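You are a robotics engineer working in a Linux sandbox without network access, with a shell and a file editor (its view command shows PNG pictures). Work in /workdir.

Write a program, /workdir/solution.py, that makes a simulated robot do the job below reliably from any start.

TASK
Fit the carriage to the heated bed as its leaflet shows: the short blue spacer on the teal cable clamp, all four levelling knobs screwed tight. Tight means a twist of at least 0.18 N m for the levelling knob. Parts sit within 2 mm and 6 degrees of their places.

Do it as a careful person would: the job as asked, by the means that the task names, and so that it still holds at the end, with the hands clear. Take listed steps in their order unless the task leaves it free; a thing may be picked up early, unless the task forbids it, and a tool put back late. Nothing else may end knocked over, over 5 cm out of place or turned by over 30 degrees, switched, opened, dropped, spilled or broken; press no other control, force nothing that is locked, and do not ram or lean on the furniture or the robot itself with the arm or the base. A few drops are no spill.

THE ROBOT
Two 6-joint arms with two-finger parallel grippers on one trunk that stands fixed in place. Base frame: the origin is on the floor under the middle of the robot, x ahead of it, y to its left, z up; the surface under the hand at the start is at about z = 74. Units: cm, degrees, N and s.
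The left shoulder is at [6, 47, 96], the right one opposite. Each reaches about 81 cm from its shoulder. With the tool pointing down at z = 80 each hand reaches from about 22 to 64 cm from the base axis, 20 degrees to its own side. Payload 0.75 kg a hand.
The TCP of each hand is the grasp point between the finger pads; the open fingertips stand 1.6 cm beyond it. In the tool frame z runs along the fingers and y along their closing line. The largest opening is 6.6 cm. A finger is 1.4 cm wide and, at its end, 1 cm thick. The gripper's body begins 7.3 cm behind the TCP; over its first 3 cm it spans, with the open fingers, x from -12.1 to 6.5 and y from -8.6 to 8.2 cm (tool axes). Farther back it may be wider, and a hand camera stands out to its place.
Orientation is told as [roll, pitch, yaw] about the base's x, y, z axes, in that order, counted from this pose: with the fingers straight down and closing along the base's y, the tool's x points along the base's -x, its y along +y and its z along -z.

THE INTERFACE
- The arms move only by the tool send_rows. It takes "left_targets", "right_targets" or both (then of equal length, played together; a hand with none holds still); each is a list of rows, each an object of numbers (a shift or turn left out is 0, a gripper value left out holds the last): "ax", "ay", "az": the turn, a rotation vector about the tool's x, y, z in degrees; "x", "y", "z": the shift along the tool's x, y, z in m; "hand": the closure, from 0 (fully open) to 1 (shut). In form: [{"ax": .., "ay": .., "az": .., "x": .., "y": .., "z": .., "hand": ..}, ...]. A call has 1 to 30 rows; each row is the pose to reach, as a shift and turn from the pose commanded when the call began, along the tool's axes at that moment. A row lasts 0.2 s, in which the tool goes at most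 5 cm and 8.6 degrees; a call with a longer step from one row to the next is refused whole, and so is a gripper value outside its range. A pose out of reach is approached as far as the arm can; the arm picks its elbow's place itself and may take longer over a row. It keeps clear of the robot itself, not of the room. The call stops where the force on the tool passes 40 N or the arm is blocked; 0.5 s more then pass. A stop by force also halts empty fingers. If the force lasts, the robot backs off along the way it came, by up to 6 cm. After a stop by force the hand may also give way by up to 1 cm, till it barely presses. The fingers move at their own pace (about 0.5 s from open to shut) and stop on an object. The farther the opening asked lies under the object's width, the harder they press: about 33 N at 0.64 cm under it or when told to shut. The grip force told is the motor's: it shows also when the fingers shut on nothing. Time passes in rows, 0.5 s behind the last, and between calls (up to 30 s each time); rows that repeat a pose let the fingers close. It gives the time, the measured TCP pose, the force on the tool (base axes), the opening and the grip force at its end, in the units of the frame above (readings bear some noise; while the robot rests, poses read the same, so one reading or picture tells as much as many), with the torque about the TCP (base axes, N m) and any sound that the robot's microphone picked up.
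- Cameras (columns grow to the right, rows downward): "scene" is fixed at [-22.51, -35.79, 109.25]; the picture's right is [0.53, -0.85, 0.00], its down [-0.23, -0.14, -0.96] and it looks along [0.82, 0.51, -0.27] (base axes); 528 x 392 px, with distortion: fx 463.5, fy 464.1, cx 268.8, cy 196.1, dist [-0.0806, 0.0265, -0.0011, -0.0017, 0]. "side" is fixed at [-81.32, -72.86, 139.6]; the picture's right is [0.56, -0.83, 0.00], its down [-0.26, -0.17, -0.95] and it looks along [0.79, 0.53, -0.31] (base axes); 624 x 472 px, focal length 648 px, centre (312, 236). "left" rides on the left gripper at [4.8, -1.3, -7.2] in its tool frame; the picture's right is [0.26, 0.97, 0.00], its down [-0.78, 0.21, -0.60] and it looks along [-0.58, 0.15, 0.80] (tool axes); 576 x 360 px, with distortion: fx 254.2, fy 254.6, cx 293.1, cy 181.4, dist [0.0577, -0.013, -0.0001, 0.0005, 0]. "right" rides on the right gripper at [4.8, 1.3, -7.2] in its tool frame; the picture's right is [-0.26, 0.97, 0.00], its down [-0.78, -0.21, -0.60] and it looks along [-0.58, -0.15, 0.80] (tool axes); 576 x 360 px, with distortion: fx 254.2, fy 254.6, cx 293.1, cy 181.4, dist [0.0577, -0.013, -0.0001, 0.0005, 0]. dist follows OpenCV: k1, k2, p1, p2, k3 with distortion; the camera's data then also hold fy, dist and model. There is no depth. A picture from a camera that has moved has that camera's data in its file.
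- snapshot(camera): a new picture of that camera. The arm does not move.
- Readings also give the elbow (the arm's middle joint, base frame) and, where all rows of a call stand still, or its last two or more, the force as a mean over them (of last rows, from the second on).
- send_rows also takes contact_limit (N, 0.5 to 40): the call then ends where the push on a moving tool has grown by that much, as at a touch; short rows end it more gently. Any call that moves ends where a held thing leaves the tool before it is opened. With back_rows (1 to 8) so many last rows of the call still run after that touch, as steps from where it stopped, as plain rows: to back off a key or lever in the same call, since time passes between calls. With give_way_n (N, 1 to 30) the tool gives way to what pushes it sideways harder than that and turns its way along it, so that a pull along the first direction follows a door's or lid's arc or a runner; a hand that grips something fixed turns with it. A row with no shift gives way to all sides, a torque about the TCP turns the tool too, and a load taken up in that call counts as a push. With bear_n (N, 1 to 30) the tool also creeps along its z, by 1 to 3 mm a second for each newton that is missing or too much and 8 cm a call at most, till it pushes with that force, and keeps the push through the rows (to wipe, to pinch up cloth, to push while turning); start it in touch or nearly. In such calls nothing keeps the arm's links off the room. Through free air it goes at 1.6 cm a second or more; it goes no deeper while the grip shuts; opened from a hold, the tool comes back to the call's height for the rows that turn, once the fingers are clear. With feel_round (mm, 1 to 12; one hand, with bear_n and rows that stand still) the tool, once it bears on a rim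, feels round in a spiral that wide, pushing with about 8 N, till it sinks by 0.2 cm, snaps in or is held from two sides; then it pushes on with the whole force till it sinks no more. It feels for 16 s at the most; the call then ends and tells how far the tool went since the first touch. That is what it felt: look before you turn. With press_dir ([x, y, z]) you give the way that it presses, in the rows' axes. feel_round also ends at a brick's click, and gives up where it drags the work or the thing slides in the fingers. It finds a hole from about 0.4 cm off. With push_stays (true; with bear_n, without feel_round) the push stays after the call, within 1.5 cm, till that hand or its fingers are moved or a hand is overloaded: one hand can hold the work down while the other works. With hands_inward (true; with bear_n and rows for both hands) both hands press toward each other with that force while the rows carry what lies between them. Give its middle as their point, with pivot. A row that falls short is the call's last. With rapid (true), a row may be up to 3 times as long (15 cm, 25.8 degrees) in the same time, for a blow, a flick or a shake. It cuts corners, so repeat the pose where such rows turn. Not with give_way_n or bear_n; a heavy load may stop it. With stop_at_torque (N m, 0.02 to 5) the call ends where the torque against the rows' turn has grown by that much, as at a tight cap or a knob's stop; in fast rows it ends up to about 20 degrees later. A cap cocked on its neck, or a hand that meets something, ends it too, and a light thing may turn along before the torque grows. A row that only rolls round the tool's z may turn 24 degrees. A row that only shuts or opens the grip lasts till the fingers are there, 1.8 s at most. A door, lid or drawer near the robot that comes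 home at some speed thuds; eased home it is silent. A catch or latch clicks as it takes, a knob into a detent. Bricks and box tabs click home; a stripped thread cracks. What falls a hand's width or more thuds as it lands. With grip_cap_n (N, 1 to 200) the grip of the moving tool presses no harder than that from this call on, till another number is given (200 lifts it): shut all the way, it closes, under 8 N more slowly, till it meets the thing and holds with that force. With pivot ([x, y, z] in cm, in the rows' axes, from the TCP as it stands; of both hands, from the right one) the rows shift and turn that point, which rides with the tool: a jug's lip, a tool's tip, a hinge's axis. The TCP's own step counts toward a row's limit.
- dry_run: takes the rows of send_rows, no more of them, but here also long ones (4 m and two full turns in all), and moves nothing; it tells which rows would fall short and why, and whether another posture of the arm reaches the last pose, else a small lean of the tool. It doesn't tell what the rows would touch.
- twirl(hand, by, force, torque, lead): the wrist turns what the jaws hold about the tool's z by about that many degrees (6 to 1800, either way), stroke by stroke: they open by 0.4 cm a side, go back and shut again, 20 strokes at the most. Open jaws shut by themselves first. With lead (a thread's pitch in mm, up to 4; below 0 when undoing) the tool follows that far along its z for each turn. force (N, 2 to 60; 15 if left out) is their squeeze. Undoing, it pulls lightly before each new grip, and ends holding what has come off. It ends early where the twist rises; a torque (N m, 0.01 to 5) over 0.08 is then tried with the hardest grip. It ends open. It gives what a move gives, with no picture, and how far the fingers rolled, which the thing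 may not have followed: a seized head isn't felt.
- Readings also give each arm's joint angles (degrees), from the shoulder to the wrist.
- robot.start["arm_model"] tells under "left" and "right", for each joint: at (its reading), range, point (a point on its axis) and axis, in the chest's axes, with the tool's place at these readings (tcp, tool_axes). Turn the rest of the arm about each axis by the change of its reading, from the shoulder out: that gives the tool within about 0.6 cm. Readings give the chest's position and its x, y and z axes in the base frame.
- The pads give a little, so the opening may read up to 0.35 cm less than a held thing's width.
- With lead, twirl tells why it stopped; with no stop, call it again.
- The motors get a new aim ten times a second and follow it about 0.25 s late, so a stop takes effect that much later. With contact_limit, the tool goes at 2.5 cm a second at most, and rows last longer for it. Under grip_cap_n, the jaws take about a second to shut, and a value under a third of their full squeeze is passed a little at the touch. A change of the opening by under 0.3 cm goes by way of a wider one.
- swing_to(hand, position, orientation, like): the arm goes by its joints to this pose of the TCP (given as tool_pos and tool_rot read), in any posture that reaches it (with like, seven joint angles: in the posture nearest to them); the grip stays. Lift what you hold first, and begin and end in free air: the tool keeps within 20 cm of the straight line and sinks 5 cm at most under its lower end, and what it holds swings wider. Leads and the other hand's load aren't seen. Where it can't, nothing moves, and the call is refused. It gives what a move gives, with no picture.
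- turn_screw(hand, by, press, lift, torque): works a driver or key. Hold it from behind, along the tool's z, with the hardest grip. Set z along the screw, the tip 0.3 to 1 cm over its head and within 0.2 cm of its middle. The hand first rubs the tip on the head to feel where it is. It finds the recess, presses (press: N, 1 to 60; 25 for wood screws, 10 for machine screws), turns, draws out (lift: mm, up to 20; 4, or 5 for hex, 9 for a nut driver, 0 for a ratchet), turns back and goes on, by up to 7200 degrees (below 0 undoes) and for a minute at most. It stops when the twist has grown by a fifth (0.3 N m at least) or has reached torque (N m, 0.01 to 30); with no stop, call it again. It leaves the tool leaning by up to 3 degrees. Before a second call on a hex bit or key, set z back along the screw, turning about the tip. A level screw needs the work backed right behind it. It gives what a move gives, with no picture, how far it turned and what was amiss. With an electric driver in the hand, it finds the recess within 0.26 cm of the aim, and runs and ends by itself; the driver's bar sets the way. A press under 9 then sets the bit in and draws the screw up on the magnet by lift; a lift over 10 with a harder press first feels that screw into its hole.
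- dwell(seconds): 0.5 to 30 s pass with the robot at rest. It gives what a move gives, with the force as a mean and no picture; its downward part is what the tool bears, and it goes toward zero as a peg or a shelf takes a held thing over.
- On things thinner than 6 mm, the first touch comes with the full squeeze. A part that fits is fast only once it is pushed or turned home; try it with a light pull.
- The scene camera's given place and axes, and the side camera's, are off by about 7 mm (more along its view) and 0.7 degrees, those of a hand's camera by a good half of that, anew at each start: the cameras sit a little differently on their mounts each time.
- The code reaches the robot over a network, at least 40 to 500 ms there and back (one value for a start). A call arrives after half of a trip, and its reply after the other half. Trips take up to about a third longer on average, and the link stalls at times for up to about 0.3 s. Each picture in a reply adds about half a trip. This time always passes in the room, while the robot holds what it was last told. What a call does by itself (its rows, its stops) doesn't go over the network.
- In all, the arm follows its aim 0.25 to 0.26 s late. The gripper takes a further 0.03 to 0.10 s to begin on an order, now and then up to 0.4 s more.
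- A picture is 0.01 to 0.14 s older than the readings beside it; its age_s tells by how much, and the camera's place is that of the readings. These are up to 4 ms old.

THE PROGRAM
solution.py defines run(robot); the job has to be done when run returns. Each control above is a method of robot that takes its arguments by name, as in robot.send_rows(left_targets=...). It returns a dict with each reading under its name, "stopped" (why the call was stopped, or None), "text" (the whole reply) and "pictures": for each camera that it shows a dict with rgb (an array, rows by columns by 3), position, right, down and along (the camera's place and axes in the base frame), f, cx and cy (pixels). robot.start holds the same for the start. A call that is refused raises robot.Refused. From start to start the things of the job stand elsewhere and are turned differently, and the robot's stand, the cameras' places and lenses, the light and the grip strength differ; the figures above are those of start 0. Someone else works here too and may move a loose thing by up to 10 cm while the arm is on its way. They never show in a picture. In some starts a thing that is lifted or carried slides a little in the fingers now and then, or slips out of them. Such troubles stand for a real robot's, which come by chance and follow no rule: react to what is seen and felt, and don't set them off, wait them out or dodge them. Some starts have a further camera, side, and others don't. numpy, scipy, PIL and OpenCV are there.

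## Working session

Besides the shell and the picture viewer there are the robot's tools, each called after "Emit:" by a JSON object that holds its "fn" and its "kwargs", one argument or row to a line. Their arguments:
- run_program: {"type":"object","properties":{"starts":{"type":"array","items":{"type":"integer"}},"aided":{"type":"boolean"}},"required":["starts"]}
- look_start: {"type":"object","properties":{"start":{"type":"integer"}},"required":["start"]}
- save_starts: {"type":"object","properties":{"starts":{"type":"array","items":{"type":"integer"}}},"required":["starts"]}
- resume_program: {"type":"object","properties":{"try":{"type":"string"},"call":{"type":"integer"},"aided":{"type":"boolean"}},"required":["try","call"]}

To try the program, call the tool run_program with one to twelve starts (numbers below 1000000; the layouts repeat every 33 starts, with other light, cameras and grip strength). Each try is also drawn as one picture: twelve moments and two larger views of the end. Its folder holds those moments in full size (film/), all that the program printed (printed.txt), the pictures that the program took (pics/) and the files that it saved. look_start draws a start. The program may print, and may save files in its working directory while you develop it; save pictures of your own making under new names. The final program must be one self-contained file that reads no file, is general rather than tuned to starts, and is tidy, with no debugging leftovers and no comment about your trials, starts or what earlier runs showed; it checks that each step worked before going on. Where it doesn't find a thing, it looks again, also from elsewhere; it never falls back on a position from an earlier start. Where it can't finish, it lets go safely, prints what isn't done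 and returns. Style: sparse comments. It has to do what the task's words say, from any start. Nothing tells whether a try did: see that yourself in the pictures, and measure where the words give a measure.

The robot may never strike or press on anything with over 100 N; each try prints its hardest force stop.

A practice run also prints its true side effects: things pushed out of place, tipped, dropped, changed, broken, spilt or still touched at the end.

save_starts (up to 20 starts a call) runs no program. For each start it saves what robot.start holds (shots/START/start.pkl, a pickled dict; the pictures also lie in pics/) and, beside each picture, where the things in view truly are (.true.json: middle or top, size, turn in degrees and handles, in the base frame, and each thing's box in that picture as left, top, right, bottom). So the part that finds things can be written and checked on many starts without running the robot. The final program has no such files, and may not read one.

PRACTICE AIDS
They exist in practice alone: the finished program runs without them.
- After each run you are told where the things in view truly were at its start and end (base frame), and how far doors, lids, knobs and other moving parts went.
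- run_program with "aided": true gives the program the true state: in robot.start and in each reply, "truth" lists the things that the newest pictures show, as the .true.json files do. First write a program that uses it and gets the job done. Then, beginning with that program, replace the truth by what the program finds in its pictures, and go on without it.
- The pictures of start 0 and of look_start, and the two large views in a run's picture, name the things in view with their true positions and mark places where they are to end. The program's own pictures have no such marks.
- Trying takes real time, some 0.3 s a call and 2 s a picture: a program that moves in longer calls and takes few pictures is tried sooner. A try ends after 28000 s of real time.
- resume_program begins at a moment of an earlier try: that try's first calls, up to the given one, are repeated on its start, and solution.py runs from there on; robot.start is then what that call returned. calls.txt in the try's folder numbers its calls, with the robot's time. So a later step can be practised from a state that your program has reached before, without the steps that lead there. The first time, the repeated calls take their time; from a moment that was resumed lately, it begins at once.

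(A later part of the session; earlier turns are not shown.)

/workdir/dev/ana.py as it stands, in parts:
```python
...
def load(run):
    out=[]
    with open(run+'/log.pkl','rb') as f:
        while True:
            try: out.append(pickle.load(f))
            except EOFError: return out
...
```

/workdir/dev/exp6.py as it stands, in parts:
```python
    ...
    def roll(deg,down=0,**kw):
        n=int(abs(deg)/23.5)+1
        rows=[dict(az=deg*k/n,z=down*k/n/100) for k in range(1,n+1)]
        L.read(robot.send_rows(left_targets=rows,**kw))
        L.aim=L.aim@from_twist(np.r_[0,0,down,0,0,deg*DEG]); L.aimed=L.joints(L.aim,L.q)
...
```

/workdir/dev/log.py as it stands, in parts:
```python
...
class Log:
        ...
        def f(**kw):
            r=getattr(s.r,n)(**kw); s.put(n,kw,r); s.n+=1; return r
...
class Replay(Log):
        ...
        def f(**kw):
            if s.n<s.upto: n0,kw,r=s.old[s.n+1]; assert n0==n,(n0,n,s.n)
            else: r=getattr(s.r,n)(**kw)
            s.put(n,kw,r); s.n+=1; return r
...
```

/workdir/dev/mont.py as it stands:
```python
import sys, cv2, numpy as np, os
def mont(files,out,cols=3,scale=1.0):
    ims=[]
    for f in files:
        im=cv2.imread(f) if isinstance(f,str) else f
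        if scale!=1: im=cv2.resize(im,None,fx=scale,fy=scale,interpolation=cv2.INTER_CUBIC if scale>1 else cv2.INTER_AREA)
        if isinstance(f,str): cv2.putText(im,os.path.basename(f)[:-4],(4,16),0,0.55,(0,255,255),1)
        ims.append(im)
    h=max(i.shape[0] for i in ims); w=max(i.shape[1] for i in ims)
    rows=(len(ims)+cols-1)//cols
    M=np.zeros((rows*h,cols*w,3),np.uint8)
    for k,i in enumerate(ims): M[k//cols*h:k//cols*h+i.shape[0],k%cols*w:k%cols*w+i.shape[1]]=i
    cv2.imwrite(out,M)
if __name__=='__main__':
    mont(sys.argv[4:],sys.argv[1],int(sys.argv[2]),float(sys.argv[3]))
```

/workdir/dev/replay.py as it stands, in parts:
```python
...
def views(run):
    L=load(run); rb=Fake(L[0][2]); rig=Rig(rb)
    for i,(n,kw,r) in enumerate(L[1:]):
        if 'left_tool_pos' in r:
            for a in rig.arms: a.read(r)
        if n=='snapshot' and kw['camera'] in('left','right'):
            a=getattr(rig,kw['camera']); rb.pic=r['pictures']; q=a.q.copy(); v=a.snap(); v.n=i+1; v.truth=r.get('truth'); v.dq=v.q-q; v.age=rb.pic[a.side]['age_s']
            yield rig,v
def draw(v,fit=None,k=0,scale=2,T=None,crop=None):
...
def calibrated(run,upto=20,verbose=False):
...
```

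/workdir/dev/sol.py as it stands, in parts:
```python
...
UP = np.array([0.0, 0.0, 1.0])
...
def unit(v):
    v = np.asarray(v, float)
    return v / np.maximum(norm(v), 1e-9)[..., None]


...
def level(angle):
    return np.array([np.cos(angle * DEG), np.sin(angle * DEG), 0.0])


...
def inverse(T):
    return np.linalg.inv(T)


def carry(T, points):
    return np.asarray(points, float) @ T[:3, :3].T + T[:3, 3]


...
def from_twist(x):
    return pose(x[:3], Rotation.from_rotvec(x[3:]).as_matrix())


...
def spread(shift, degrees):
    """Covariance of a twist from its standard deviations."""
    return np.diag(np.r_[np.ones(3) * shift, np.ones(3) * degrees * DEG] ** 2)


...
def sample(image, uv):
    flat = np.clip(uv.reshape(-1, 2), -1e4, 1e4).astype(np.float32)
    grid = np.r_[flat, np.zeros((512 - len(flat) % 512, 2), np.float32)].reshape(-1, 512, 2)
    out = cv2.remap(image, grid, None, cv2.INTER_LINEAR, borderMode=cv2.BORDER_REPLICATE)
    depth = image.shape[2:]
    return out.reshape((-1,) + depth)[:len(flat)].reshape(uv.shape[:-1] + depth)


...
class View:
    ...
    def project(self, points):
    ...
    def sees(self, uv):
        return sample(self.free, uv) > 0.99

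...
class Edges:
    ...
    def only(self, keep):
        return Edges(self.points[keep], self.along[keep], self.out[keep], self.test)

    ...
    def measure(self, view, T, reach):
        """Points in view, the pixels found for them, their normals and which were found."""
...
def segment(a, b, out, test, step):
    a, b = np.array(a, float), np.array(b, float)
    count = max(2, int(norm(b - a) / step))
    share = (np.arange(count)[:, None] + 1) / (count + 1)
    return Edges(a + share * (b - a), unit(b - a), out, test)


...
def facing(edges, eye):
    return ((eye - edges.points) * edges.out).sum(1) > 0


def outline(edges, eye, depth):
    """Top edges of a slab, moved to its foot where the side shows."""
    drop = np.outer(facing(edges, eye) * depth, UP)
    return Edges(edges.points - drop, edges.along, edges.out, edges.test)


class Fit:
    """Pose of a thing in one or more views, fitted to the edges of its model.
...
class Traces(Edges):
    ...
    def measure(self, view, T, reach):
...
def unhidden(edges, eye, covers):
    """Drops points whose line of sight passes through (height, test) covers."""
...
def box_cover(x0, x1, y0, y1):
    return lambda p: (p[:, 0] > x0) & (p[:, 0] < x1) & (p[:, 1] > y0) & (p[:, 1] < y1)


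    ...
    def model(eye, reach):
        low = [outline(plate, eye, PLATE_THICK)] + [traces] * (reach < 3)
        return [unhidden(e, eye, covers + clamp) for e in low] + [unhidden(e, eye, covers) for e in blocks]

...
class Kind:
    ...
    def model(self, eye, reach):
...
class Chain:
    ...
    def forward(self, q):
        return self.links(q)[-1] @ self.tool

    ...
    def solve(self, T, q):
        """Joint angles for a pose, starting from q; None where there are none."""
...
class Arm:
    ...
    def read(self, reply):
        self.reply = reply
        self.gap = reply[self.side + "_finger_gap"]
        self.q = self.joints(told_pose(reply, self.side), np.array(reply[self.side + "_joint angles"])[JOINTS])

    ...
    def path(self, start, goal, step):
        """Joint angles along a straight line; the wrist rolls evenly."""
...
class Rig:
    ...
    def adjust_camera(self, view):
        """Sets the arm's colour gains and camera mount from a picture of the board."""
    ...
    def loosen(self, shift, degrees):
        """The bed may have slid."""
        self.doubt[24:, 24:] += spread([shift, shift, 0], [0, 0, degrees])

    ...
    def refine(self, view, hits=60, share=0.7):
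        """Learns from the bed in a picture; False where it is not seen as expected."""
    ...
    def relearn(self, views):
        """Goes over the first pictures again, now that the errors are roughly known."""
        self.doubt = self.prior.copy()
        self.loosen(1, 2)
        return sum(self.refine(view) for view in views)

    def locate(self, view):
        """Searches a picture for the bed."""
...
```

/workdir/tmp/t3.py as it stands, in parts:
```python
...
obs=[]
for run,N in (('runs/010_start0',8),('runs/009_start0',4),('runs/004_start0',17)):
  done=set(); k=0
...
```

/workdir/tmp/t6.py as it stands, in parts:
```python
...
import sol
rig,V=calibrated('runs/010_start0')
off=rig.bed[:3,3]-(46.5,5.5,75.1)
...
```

View /workdir/tmp/o.png

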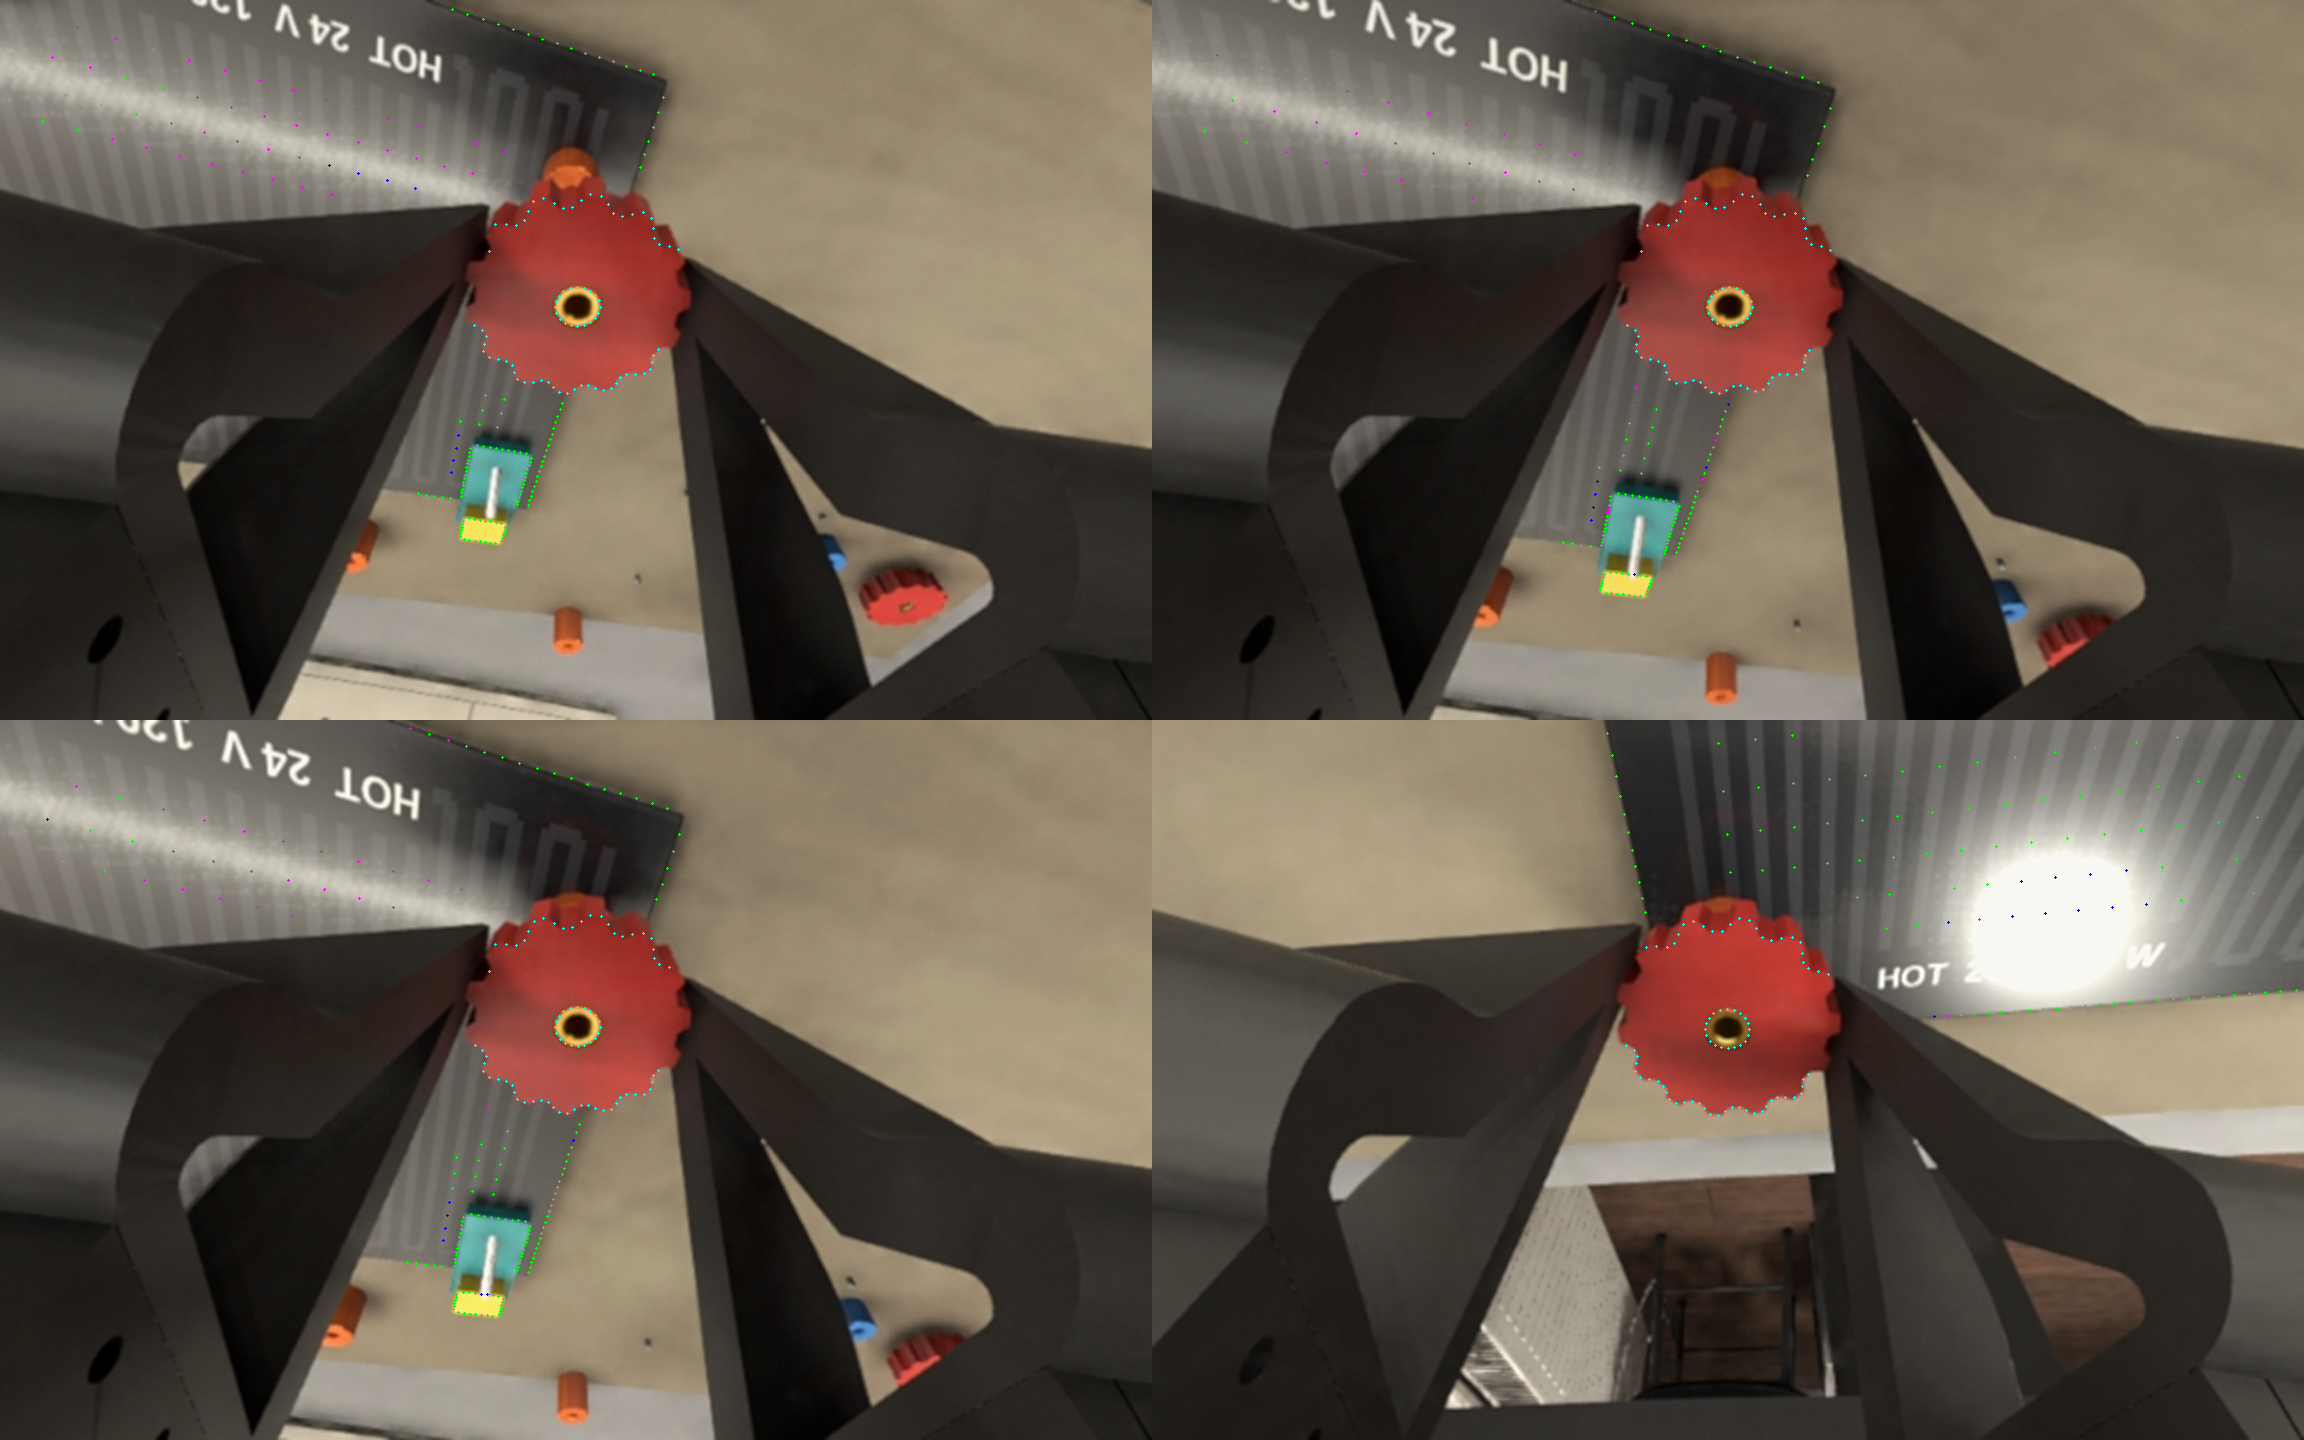

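```bash
cd /workdir; cat > tmp/k2.py <<'EOF'
import sys; sys.path.insert(0,'/workdir/dev')
from replay import *
L=load('runs/012_start0')
seen=set()
for i,(n,kw,r) in enumerate(L):
    for t in r.get('truth',[]) or []:
        if t['name'] in('tall spacer','levelling knob','heated bed') and t['centre'][0]<48 and t['centre'][1]<14:
            k=str({a:b for a,b in t.items() if a!='box'})
            if k not in seen: seen.add(k); print(i,n,k)
EOF
python3 tmp/k2.py; cat > tmp/k3.py <<'EOF'
import sys; sys.path.insert(0,'/workdir/dev')
from replay import *
exec(open('/workdir/dev/common.py').read())
ims=[]
first=[]
for rig,v in views('runs/012_start0'):
    A=v.arm
    if v.n==3: rig.adjust_camera(v); rig.locate(v); first.append(v)
    elif v.n<11: rig.refine(v); first.append(v)
    if v.n==9: rig.relearn(first)
    if v.n in(20,22,31,42,44,46,51):
        if v.n==31: rig.loosen(.3,1)
        ok=rig.refine(v); f=rig.fit
        tool=inverse(rig.bed)@A.chain.forward(v.q+A.errors)
        print(v.n,ok,f.hits,round(f.share,2),f.twist*[1,1,1,57,57,57],A.errors,rig.bed[:3,3],'tool',tool[:3,3]-(-6,7.2,3.05),tool[:3,2],np.sqrt(np.diag(f.doubt))*[1,1,1,57,57,57])
        if v.n in (22,31,44,51): ims.append(draw(v,f))
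cv2.imwrite('tmp/o.png',np.vstack([np.hstack(ims[-4:-2]),np.hstack(ims[-2:])]))
EOF
python3 tmp/k3.py
```

```text
0 start {'name': 'heated bed', 'centre': [46.9, 5.5, 76.5], 'size': [18.0, 18.8, 3.4], 'yaw': -90.0, 'tilt': 0, 'foot_top_z': [74.8, 78.1]}
19 send_rows {'name': 'tall spacer', 'centre': [40.5, 12.8, 82.0], 'size': [1.6, 1.6, 1.8], 'yaw': 91.0, 'tilt': 1, 'foot_top_z': [81.1, 83.0]}
21 send_rows {'name': 'tall spacer', 'centre': [40.6, 12.7, 79.8], 'size': [1.6, 1.6, 1.8], 'yaw': 91.0, 'tilt': 2, 'foot_top_z': [78.9, 80.8]}
22 snapshot {'name': 'tall spacer', 'centre': [40.5, 12.7, 79.8], 'size': [1.6, 1.6, 1.8], 'yaw': 91.0, 'tilt': 2, 'foot_top_z': [78.9, 80.7]}
23 send_rows {'name': 'tall spacer', 'centre': [40.5, 12.7, 79.7], 'size': [1.6, 1.6, 1.8], 'yaw': 91.0, 'tilt': 2, 'foot_top_z': [78.8, 80.7]}
24 snapshot {'name': 'tall spacer', 'centre': [40.5, 12.7, 79.7], 'size': [1.6, 1.6, 1.8], 'yaw': 91.0, 'tilt': 2, 'foot_top_z': [78.7, 80.6]}
25 send_rows {'name': 'tall spacer', 'centre': [40.6, 12.7, 78.9], 'size': [1.6, 1.6, 1.8], 'yaw': 91.0, 'tilt': 2, 'foot_top_z': [78.0, 79.9]}
26 snapshot {'name': 'tall spacer', 'centre': [40.6, 12.7, 78.9], 'size': [1.6, 1.6, 1.8], 'yaw': 91.0, 'tilt': 2, 'foot_top_z': [78.0, 79.8]}
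27 send_rows {'name': 'tall spacer', 'centre': [40.6, 12.7, 77.6], 'size': [1.6, 1.6, 1.8], 'yaw': 88.0, 'tilt': 6, 'foot_top_z': [76.6, 78.6]}
29 send_rows {'name': 'tall spacer', 'centre': [40.5, 12.6, 76.2], 'size': [1.6, 1.6, 1.8], 'yaw': 91.0, 'tilt': 0, 'foot_top_z': [75.3, 77.1]}
41 send_rows {'name': 'levelling knob', 'centre': [40.7, 12.7, 81.7], 'size': [3.9, 3.9, 1.5], 'yaw': -126.0, 'tilt': 1, 'foot_top_z': [80.9, 82.5]}
43 send_rows {'name': 'levelling knob', 'centre': [40.8, 12.8, 79.3], 'size': [3.9, 3.9, 1.5], 'yaw': -126.0, 'tilt': 1, 'foot_top_z': [78.5, 80.0]}
44 snapshot {'name': 'levelling knob', 'centre': [40.8, 12.8, 79.2], 'size': [3.9, 3.9, 1.5], 'yaw': -126.0, 'tilt': 1, 'foot_top_z': [78.5, 80.0]}
45 send_rows {'name': 'levelling knob', 'centre': [40.7, 12.7, 79.3], 'size': [3.9, 3.9, 1.5], 'yaw': -126.0, 'tilt': 1, 'foot_top_z': [78.6, 80.1]}
46 snapshot {'name': 'levelling knob', 'centre': [40.7, 12.7, 79.3], 'size': [3.9, 3.9, 1.5], 'yaw': -126.0, 'tilt': 1, 'foot_top_z': [78.5, 80.1]}
47 send_rows {'name': 'tall spacer', 'centre': [40.6, 12.7, 76.2], 'size': [1.6, 1.6, 1.8], 'yaw': 91.0, 'tilt': 0, 'foot_top_z': [75.3, 77.1]}
47 send_rows {'name': 'levelling knob', 'centre': [40.6, 12.7, 78.7], 'size': [3.9, 3.9, 1.5], 'yaw': -130.0, 'tilt': 0, 'foot_top_z': [77.9, 79.4]}
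47 send_rows {'name': 'heated bed', 'centre': [47.0, 5.5, 76.5], 'size': [18.0, 18.8, 3.4], 'yaw': -90.0, 'tilt': 0, 'foot_top_z': [74.8, 78.1]}
48 snapshot {'name': 'levelling knob', 'centre': [40.9, 12.6, 78.9], 'size': [3.9, 3.9, 1.5], 'yaw': -126.0, 'tilt': 3, 'foot_top_z': [78.0, 79.8]}
49 send_rows {'name': 'levelling knob', 'centre': [40.4, 12.4, 78.9], 'size': [3.9, 3.9, 1.5], 'yaw': 34.0, 'tilt': 3, 'foot_top_z': [78.0, 79.8]}
50 snapshot {'name': 'levelling knob', 'centre': [40.4, 12.4, 78.9], 'size': [3.9, 3.9, 1.5], 'yaw': 33.0, 'tilt': 3, 'foot_top_z': [78.0, 79.8]}
52 send_rows {'name': 'tall spacer', 'centre': [40.5, 12.7, 76.2], 'size': [1.6, 1.6, 1.8], 'yaw': 91.0, 'tilt': 0, 'foot_top_z': [75.3, 77.1]}
52 send_rows {'name': 'levelling knob', 'centre': [39.8, 11.3, 77.8], 'size': [3.9, 3.9, 1.5], 'yaw': -53.0, 'tilt': 100, 'foot_top_z': [75.3, 80.2]}
53 send_rows {'name': 'tall spacer', 'centre': [40.5, 12.7, 76.2], 'size': [1.6, 1.6, 1.8], 'yaw': 94.0, 'tilt': 0, 'foot_top_z': [75.3, 77.1]}
53 send_rows {'name': 'levelling knob', 'centre': [43.7, 10.9, 76.0], 'size': [3.9, 3.9, 1.5], 'yaw': 34.0, 'tilt': 180, 'foot_top_z': [75.3, 76.8]}
54 send_rows {'name': 'tall spacer', 'centre': [40.4, 12.7, 76.2], 'size': [1.6, 1.6, 1.8], 'yaw': 95.0, 'tilt': 0, 'foot_top_z': [75.3, 77.1]}
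55 send_rows {'name': 'tall spacer', 'centre': [40.4, 12.7, 76.2], 'size': [1.6, 1.6, 1.8], 'yaw': 94.0, 'tilt': 0, 'foot_top_z': [75.3, 77.1]}
55 send_rows {'name': 'levelling knob', 'centre': [43.7, 11.0, 76.0], 'size': [3.9, 3.9, 1.5], 'yaw': 34.0, 'tilt': 180, 'foot_top_z': [75.3, 76.8]}
69 send_rows {'name': 'heated bed', 'centre': [46.9, 5.6, 76.5], 'size': [18.0, 18.8, 3.4], 'yaw': -90.0, 'tilt': 0, 'foot_top_z': [74.8, 78.1]}
82 send_rows {'name': 'tall spacer', 'centre': [40.4, 12.8, 76.2], 'size': [1.6, 1.6, 1.8], 'yaw': 91.0, 'tilt': 1, 'foot_top_z': [75.3, 77.1]}
83 send_rows {'name': 'tall spacer', 'centre': [40.5, 12.7, 76.2], 'size': [1.6, 1.6, 1.8], 'yaw': 83.0, 'tilt': 1, 'foot_top_z': [75.3, 77.1]}
84 snapshot {'name': 'tall spacer', 'centre': [40.5, 12.7, 76.2], 'size': [1.6, 1.6, 1.8], 'yaw': 83.0, 'tilt': 0, 'foot_top_z': [75.3, 77.1]}
88 send_rows {'name': 'tall spacer', 'centre': [40.6, 12.9, 76.2], 'size': [1.6, 1.6, 1.8], 'yaw': 73.0, 'tilt': 0, 'foot_top_z': [75.3, 77.1]}
88 send_rows {'name': 'levelling knob', 'centre': [43.9, 11.0, 76.0], 'size': [3.9, 3.9, 1.5], 'yaw': 33.0, 'tilt': 180, 'foot_top_z': [75.3, 76.8]}
88 send_rows {'name': 'heated bed', 'centre': [47.0, 5.6, 76.5], 'size': [18.0, 18.8, 3.4], 'yaw': -90.0, 'tilt': 0, 'foot_top_z': [74.8, 78.1]}
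92 send_rows {'name': 'tall spacer', 'centre': [40.5, 12.8, 76.2], 'size': [1.6, 1.6, 1.8], 'yaw': 74.0, 'tilt': 3, 'foot_top_z': [75.3, 77.2]}
92 send_rows {'name': 'levelling knob', 'centre': [43.8, 11.0, 76.0], 'size': [3.9, 3.9, 1.5], 'yaw': 34.0, 'tilt': 180, 'foot_top_z': [75.3, 76.8]}
93 send_rows {'name': 'tall spacer', 'centre': [40.5, 12.8, 76.2], 'size': [1.6, 1.6, 1.8], 'yaw': 115.0, 'tilt': 1, 'foot_top_z': [75.3, 77.1]}
94 send_rows {'name': 'tall spacer', 'centre': [40.5, 12.8, 76.2], 'size': [1.6, 1.6, 1.8], 'yaw': 115.0, 'tilt': 0, 'foot_top_z': [75.3, 77.1]}
95 send_rows {'name': 'levelling knob', 'centre': [44.5, 11.5, 76.0], 'size': [3.9, 3.9, 1.5], 'yaw': 33.0, 'tilt': 180, 'foot_top_z': [75.3, 76.8]}
97 send_rows {'name': 'tall spacer', 'centre': [40.5, 12.8, 76.3], 'size': [1.6, 1.6, 1.8], 'yaw': 155.0, 'tilt': 3, 'foot_top_z': [75.3, 77.2]}
97 send_rows {'name': 'levelling knob', 'centre': [44.5, 11.6, 76.0], 'size': [3.9, 3.9, 1.5], 'yaw': 33.0, 'tilt': 180, 'foot_top_z': [75.3, 76.8]}
98 snapshot {'name': 'tall spacer', 'centre': [40.5, 12.8, 76.2], 'size': [1.6, 1.6, 1.8], 'yaw': 154.0, 'tilt': 3, 'foot_top_z': [75.3, 77.2]}
100 send_rows {'name': 'tall spacer', 'centre': [40.5, 12.9, 76.2], 'size': [1.6, 1.6, 1.8], 'yaw': 154.0, 'tilt': 0, 'foot_top_z': [75.3, 77.1]}
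101 send_rows {'name': 'levelling knob', 'centre': [44.7, 11.7, 76.0], 'size': [3.9, 3.9, 1.5], 'yaw': 32.0, 'tilt': 180, 'foot_top_z': [75.3, 76.8]}
102 send_rows {'name': 'tall spacer', 'centre': [40.4, 12.8, 76.3], 'size': [1.6, 1.6, 1.8], 'yaw': 155.0, 'tilt': 5, 'foot_top_z': [75.3, 77.2]}
102 send_rows {'name': 'levelling knob', 'centre': [44.6, 11.7, 76.0], 'size': [3.9, 3.9, 1.5], 'yaw': 32.0, 'tilt': 180, 'foot_top_z': [75.3, 76.8]}
102 send_rows {'name': 'heated bed', 'centre': [46.8, 5.6, 76.5], 'size': [18.0, 18.8, 3.4], 'yaw': -90.0, 'tilt': 0, 'foot_top_z': [74.8, 78.1]}
103 send_rows {'name': 'tall spacer', 'centre': [40.4, 12.8, 76.3], 'size': [1.6, 1.6, 1.8], 'yaw': -162.0, 'tilt': 4, 'foot_top_z': [75.3, 77.3]}
104 send_rows {'name': 'tall spacer', 'centre': [40.4, 12.8, 76.2], 'size': [1.6, 1.6, 1.8], 'yaw': -162.0, 'tilt': 0, 'foot_top_z': [75.3, 77.1]}
107 send_rows {'name': 'tall spacer', 'centre': [40.5, 12.8, 76.2], 'size': [1.6, 1.6, 1.8], 'yaw': -120.0, 'tilt': 2, 'foot_top_z': [75.3, 77.2]}
108 send_rows {'name': 'tall spacer', 'centre': [40.5, 12.9, 76.2], 'size': [1.6, 1.6, 1.8], 'yaw': -121.0, 'tilt': 0, 'foot_top_z': [75.3, 77.1]}
111 send_rows {'name': 'tall spacer', 'centre': [40.4, 12.8, 76.2], 'size': [1.6, 1.6, 1.8], 'yaw': -80.0, 'tilt': 2, 'foot_top_z': [75.3, 77.2]}
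112 snapshot {'name': 'tall spacer', 'centre': [40.4, 12.8, 76.2], 'size': [1.6, 1.6, 1.8], 'yaw': -81.0, 'tilt': 2, 'foot_top_z': [75.3, 77.2]}
114 send_rows {'name': 'tall spacer', 'centre': [40.4, 12.8, 76.2], 'size': [1.6, 1.6, 1.8], 'yaw': -81.0, 'tilt': 0, 'foot_top_z': [75.3, 77.1]}
115 send_rows {'name': 'levelling knob', 'centre': [44.7, 11.8, 76.0], 'size': [3.9, 3.9, 1.5], 'yaw': 32.0, 'tilt': 180, 'foot_top_z': [75.3, 76.8]}
117 send_rows {'name': 'tall spacer', 'centre': [40.5, 12.8, 76.2], 'size': [1.6, 1.6, 1.8], 'yaw': -39.0, 'tilt': 3, 'foot_top_z': [75.3, 77.2]}
118 send_rows {'name': 'tall spacer', 'centre': [40.5, 12.9, 76.2], 'size': [1.6, 1.6, 1.8], 'yaw': -39.0, 'tilt': 0, 'foot_top_z': [75.3, 77.1]}
120 send_rows {'name': 'tall spacer', 'centre': [40.4, 12.8, 76.2], 'size': [1.6, 1.6, 1.8], 'yaw': -39.0, 'tilt': 0, 'foot_top_z': [75.3, 77.1]}
121 send_rows {'name': 'tall spacer', 'centre': [40.5, 12.8, 76.2], 'size': [1.6, 1.6, 1.8], 'yaw': 2.0, 'tilt': 2, 'foot_top_z': [75.3, 77.2]}
122 send_rows {'name': 'tall spacer', 'centre': [40.5, 12.8, 76.2], 'size': [1.6, 1.6, 1.8], 'yaw': 2.0, 'tilt': 0, 'foot_top_z': [75.3, 77.1]}
124 send_rows {'name': 'tall spacer', 'centre': [40.4, 12.8, 76.3], 'size': [1.6, 1.6, 1.8], 'yaw': 2.0, 'tilt': 0, 'foot_top_z': [75.4, 77.2]}
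125 send_rows {'name': 'tall spacer', 'centre': [40.4, 12.8, 76.3], 'size': [1.6, 1.6, 1.8], 'yaw': 43.0, 'tilt': 2, 'foot_top_z': [75.3, 77.2]}
125 send_rows {'name': 'levelling knob', 'centre': [44.7, 11.8, 76.0], 'size': [3.9, 3.9, 1.5], 'yaw': 31.0, 'tilt': 180, 'foot_top_z': [75.3, 76.8]}
20 True 141 0.95 [ 0.11  0.02  0.01  0.05 -0.07  0.02] [ 0.15  0.35 -0.8   2.76 -0.37  4.51] [46.2   4.36 75.23] tool [0.4  0.14 4.85] [-0.   -0.03 -1.  ] [0.02 0.01 0.02 0.12 0.14 0.1 ]
22 True 112 0.94 [ 0.04 -0.01  0.01  0.02 -0.05  0.04] [ 0.14  0.37 -0.73  2.76 -0.44  4.51] [46.21  4.37 75.19] tool [0.42 0.03 2.63] [ 0.   -0.04 -1.  ] [0.01 0.01 0.02 0.12 0.15 0.08]
31 True 222 0.91 [ 0.06 -0.04 -0.02 -0.    0.02  0.02] [ 0.14  0.37 -0.73  2.75 -0.45  4.5 ] [46.28  4.33 75.18] tool [0.36 0.06 5.07] [-0.01 -0.04 -1.  ] [0.01 0.01 0.01 0.1  0.11 0.07]
42 True 163 0.73 [ 0.01 -0.01 -0.02  0.02  0.03  0.  ] [ 0.14  0.36 -0.74  2.74 -0.45  4.51] [46.29  4.33 75.18] tool [0.11 0.04 4.49] [-0.02  0.03 -1.  ] [0.01 0.01 0.02 0.12 0.11 0.06]
44 True 145 0.74 [-0.03  0.03  0.01  0.04 -0.01  0.01] [ 0.14  0.3  -0.76  2.75 -0.38  4.51] [46.28  4.34 75.25] tool [0.22 0.15 2.02] [-0.02  0.02 -1.  ] [0.01 0.01 0.02 0.12 0.1  0.06]
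46 True 152 0.75 [ 0.    0.    0.    0.02  0.   -0.01] [ 0.14  0.3  -0.76  2.75 -0.38  4.51] [46.28  4.34 75.25] tool [0.12 0.04 2.09] [-0.02  0.02 -1.  ] [0.01 0.01 0.02 0.12 0.1  0.06]
51 False 92 0.67 [-0.04  0.08 -0.    0.07  0.02 -0.07] [ 0.14  0.3  -0.76  2.75 -0.38  4.51] [46.28  4.34 75.25] tool [-0.15 -0.18  1.7 ] [-0.02  0.02 -1.  ] [0.02 0.01 0.02 0.14 0.19 0.11]
```

View /workdir/tmp/o.png

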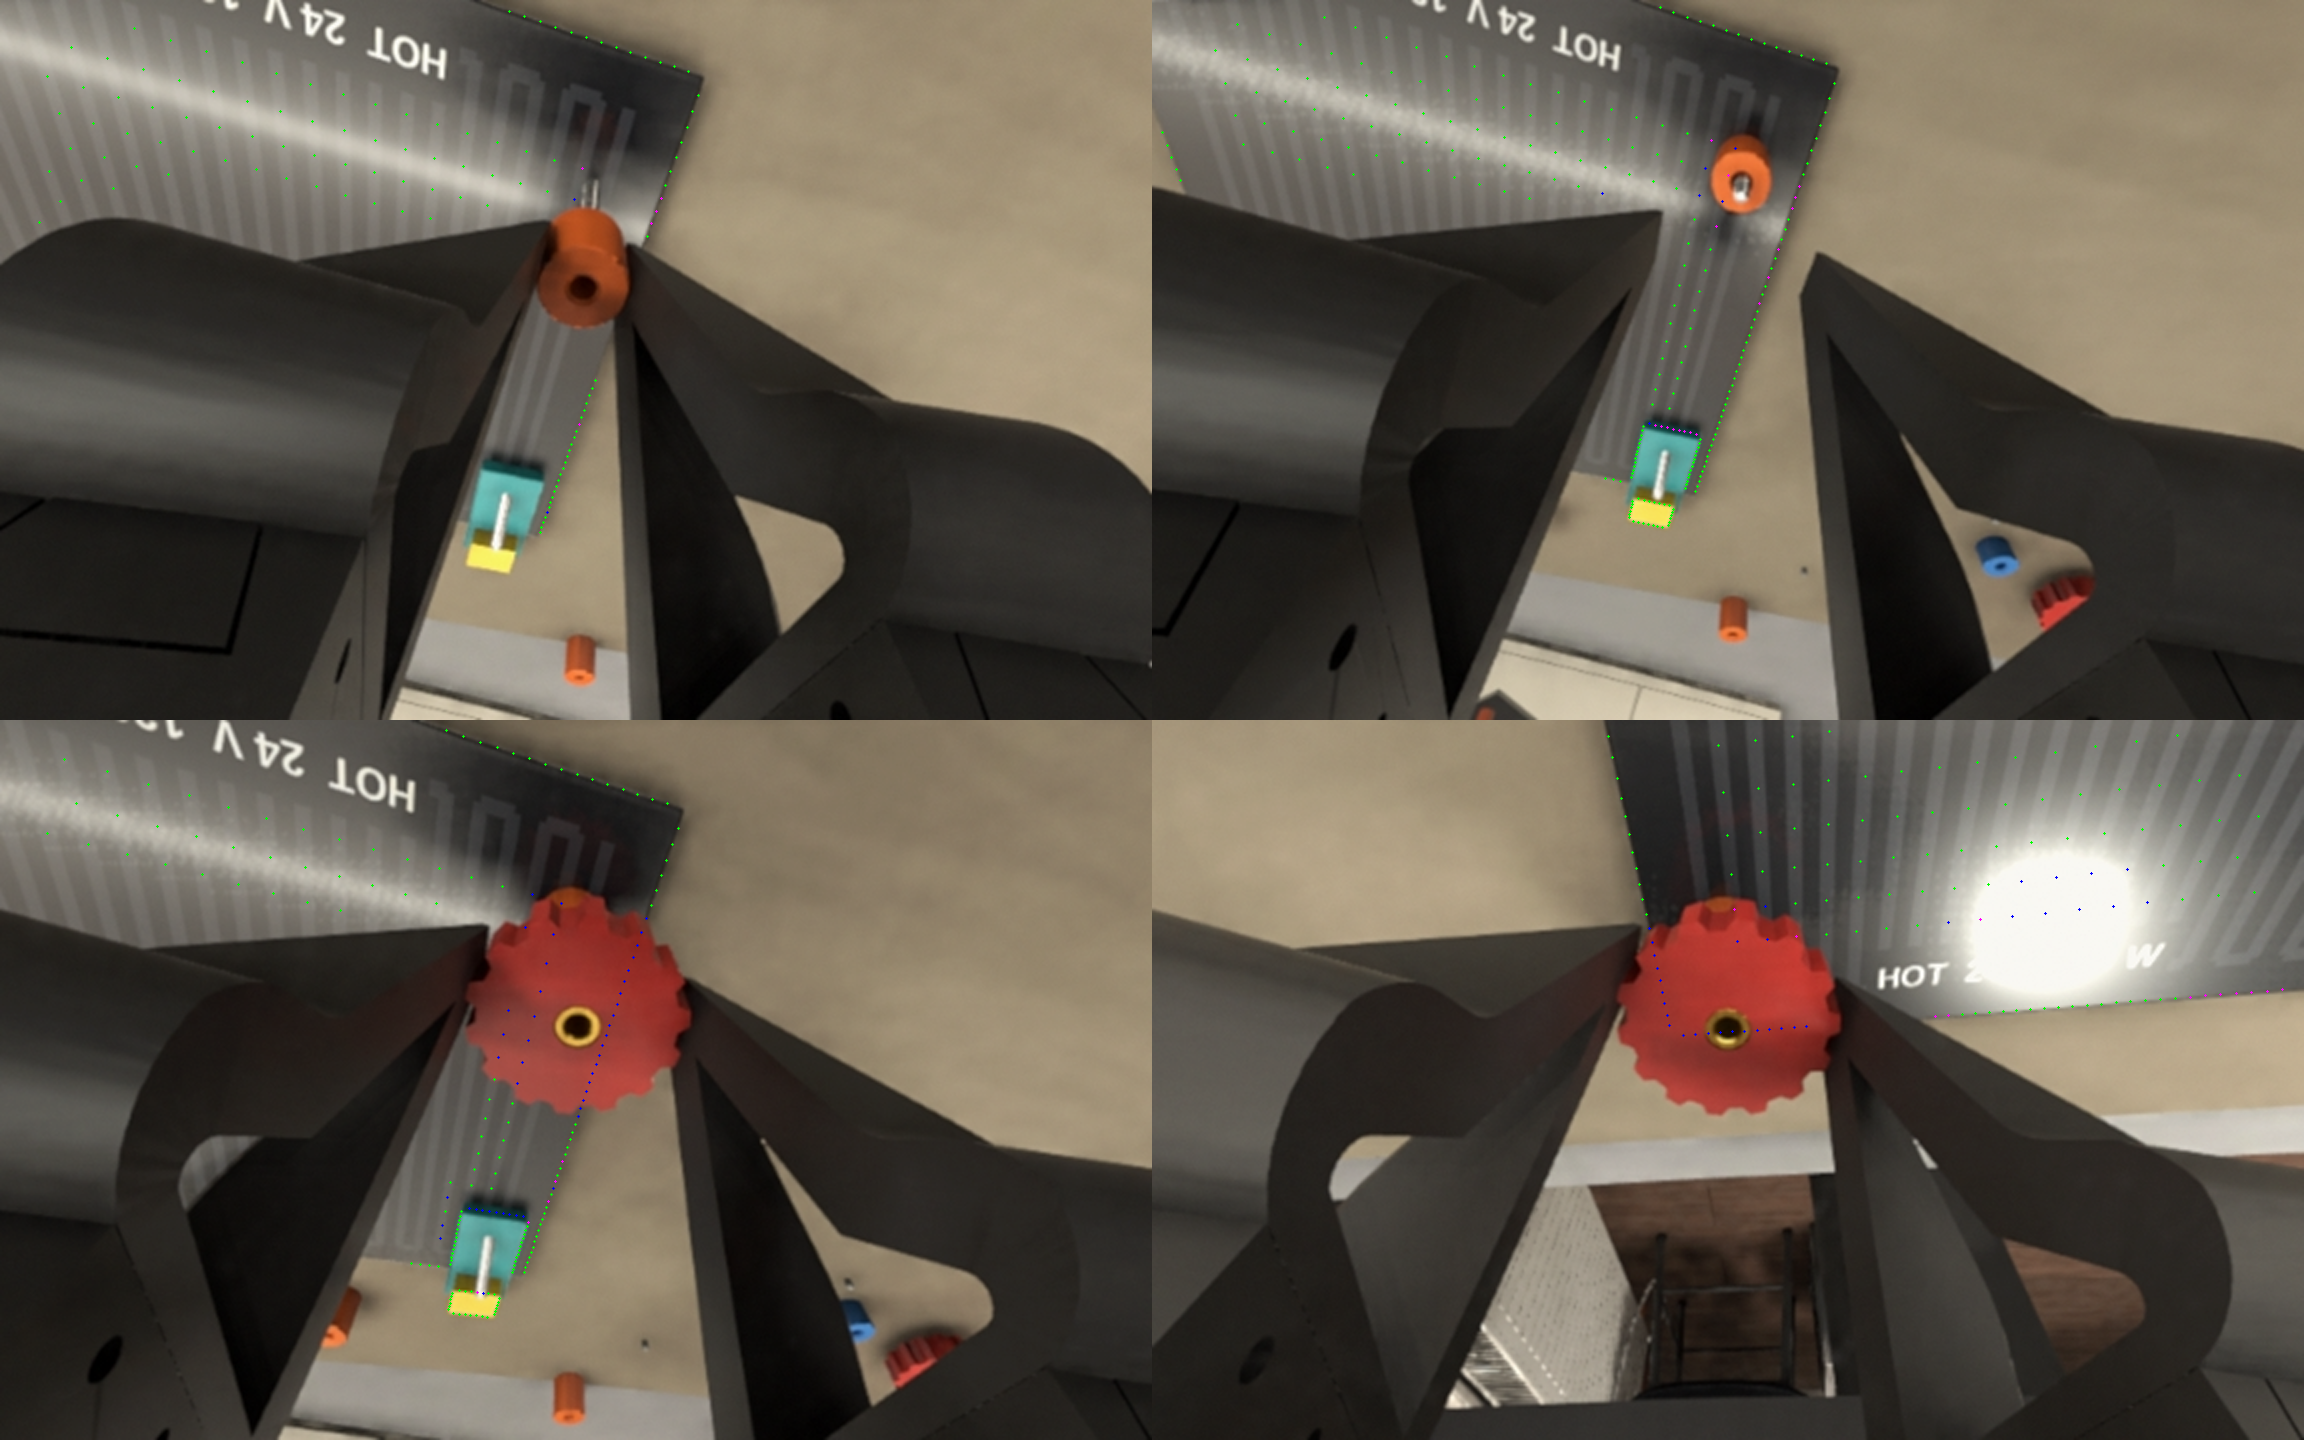

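```bash
cd /workdir; cat > tmp/ba.py <<'EOF'
import sys; sys.path.insert(0,'/workdir/dev')
from replay import *
import sol
G={}
def rect(name,x0,x1,y0,y1,z,test,step,foot=0):
    c=np.array([[x0,y0,z],[x1,y0,z],[x1,y1,z],[x0,y1,z]],float)
    for a,b,s in zip(c,np.roll(c,-1,0),('y-','x+','y+','x-')): G[name+s]=segment(a,b,np.cross(unit(b-a),UP),test,step)
rect('plate',-9,9,-9,9,0,plate_test,.35); rect('patch',-.9,.9,-1.2,1.2,.02,patch_test,.25); rect('clamp',4.5,9.8,6,8.4,.6,clamp_test,.25); rect('plug',8.2,9.8,6.3,8.1,1.4,plug_test,.25)
for k in list(G):
    if k.startswith('clamp'): G[k]=G[k].only(G[k].points[:,0]<8)
del G['clampx+']
clamp=[(z,box_cover(4.2,10.1,5.7,8.7)) for z in (0.2,.6)]; covers=[(1.4,box_cover(8,10,6.1,8.3))]
rows=[]; nv=0
for run,upto in (('runs/009_start0',99),('runs/010_start0',20),('runs/011_start0',11),('runs/008_start7',99)):
    try: rig,V=calibrated(run,upto=upto)
    except Exception as e: print(run,e); continue
    for v in V:
        T=inverse(v.camera)@rig.bed
        f=Fit([(v,np.eye(4))],rig.model,T,spread(.15,.4),(5,3,2,2))
        if f.hits<150 or f.share<.8: continue
        T=f.pose; eye=inverse(T)[:3,3]
        E={'traces':rig.model(eye,2)[1]}
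        for k,e in G.items():
            if k.startswith('plate'):
                fac=facing(e,eye).all(); E[k+('F' if fac else 'B')]=unhidden(outline(e,eye,.3),eye,covers+clamp)
            else: E[k+('F' if facing(e,eye).all() else 'B')]=unhidden(e,eye,covers)
        for k,e in E.items():
            if len(e.points)==0: continue
            p,found,n,good=e.measure(v,T,4)
            if good.sum()==0: continue
            p,found,n=p[good],found[good],n[good]
            def ac(T,p): return (v.project(carry(T,p))*n).sum(1)
            now=ac(T,p); J=np.stack([ac(T@from_twist(d),p)-now for d in 1e-4*np.eye(6)],1)/1e-4
            rows.append((nv,k,J,(found*n).sum(1)-now,(ac(T,p+1e-4*e.out[0])-now)/1e-4,J[:,2]))
        nv+=1
print(nv)
def pn(k):
    b=k[:-1]
    if k=='traces': return None,None
    return b, ('plateF' if k.startswith('plate') and k[-1]=='F' else None if k.startswith(('plate','patch')) else b[:-2]+'z')
names=sorted({x for r in rows for x in pn(r[1]) if x})+['px']
A=[];b=[];K=[]
for i,k,J,e,o,z in rows:
    a=np.zeros((len(e),6*nv+len(names))); a[:,6*i:6*i+6]=J
    n1,n2=pn(k)
    if n1: a[:,6*nv+names.index(n1)]=o
    if n2: a[:,6*nv+names.index(n2)]=z
    if k.startswith('plate'): a[:,-1]=1
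    A.append(a); b.append(e); K+=[k]*len(e)
A=np.vstack(A); b=np.concatenate(b); K=np.array(K); w=np.ones(len(b))
P=np.zeros((1,A.shape[1])); P[0,6*nv+names.index('platex+')]=1e3;P[0,6*nv+names.index('platex-')]=-1e3
for it in range(10):
    H=A.T@(A*w[:,None])+P.T@P+1e-3*np.eye(A.shape[1]); x=np.linalg.solve(H,A.T@(w*b)); r=b-A@x; w=1/(1+(r/.4)**2)
for n,v,s in zip(names,x[6*nv:],np.sqrt(np.diag(np.linalg.inv(H)))[6*nv:]): print(n,round(v,3),round(s*.3,3))
for k in sorted(set(K)): print(k,(K==k).sum(),'before %.2f after %.2f mad %.2f'%(np.median(b[K==k]),np.median(r[K==k]),np.median(np.abs(r[K==k]))))
EOF
python3 tmp/ba.py
```

```text
runs/008_start7 cannot access local variable 'rig' where it is not associated with a value
21
clampx- -0.312 0.006
clampy+ 0.024 0.004
clampy- -0.047 0.003
clampz -0.009 0.005
patchx+ 0.034 0.004
patchx- -0.005 0.004
patchy+ 0.03 0.003
patchy- 0.015 0.003
plateF 0.223 0.009
platex+ 0.034 0.005
platex- 0.034 0.005
platey+ 0.048 0.004
platey- 0.008 0.005
plugx+ -0.069 0.007
plugx- -0.019 0.007
plugy+ 0.042 0.005
plugy- -0.038 0.005
plugz 0.027 0.006
px -0.318 0.05
clampx-F 116 before -2.19 after -0.01 mad 0.11
clampy+B 133 before 0.05 after 0.08 mad 0.22
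clampy+F 55 before 0.16 after -0.09 mad 0.14
clampy-B 110 before -0.24 after 0.04 mad 0.20
clampy-F 112 before -0.14 after 0.02 mad 0.13
patchx+B 117 before 0.28 after -0.07 mad 0.20
patchx+F 36 before 0.20 after 0.03 mad 0.11
patchx-B 45 before 0.21 after 0.14 mad 0.16
patchx-F 127 before -0.12 after -0.06 mad 0.20
patchy+B 42 before 0.37 after 0.07 mad 0.10
patchy+F 77 before 0.22 after -0.05 mad 0.10
patchy-B 85 before 0.25 after 0.08 mad 0.12
patchy-F 42 before 0.07 after -0.11 mad 0.12
platex+B 611 before -0.05 after -0.00 mad 0.11
platex-B 128 before 0.07 after 0.01 mad 0.14
platex-F 448 before -0.02 after 0.00 mad 0.13
platey+B 515 before -0.06 after -0.02 mad 0.27
platey+F 182 before -0.36 after 0.07 mad 0.68
platey-B 518 before -0.07 after -0.01 mad 0.16
platey-F 133 before -0.41 after 0.04 mad 0.44
plugx+B 98 before -0.13 after 0.07 mad 0.15
plugx-F 99 before -0.23 after 0.06 mad 0.11
plugy+B 60 before 0.39 after 0.06 mad 0.16
plugy+F 24 before 0.14 after 0.00 mad 0.13
plugy-B 35 before -0.03 after -0.04 mad 0.17
plugy-F 48 before -0.21 after 0.08 mad 0.15
traces 2776 before -0.03 after 0.00 mad 0.06
```

```bash
cd /workdir; cat > tmp/e1.py <<'EOF'
import sys; sys.path.insert(0,'/workdir/dev')
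from replay import *
ims=[]
for run,upto in (('runs/009_start0',99),('runs/011_start0',11)):
    rig,V=calibrated(run,upto=upto)
    for v in V:
        T=inverse(v.camera)@rig.bed
        f=Fit([(v,np.eye(4))],rig.model,T,spread(.15,.4),(5,3,2,2))
        if f.hits<150 or f.share<.8: continue
        T=f.pose; eye=inverse(T)[:3,3]
        for a in (0,90,180,270):
            o=level(a)
            if eye@o<10.5: continue
            s=np.arange(-9.5,9.5,.04); z=np.arange(.6,-1.3,-.02)
            P=9*o+s[None,:,None]*np.cross(UP,o)+z[:,None,None]*UP
            uv=v.project(carry(T,P)); im=sample(v.rgb,uv)*v.sees(uv)[...,None]
            im=np.uint8(np.clip(im,0,255))[:,:,::-1].copy()
            for zz in (0,-.3,-.5): im[int((.6-zz)/.02),::12]=(0,0,255)
            cv2.putText(im,'%d %d e%.0f h%.0f'%(v.n,a,eye@o-9,eye[2]),(5,14),0,.45,(0,255,255)); ims.append(im)
ims=ims[:21]+[ims[0]*0]*(-len(ims[:21])%3)
cv2.imwrite('tmp/o.png',np.vstack([np.hstack(ims[i:i+3]) for i in range(0,len(ims),3)]))
EOF
python3 tmp/e1.py
```

```text
(no output)
```

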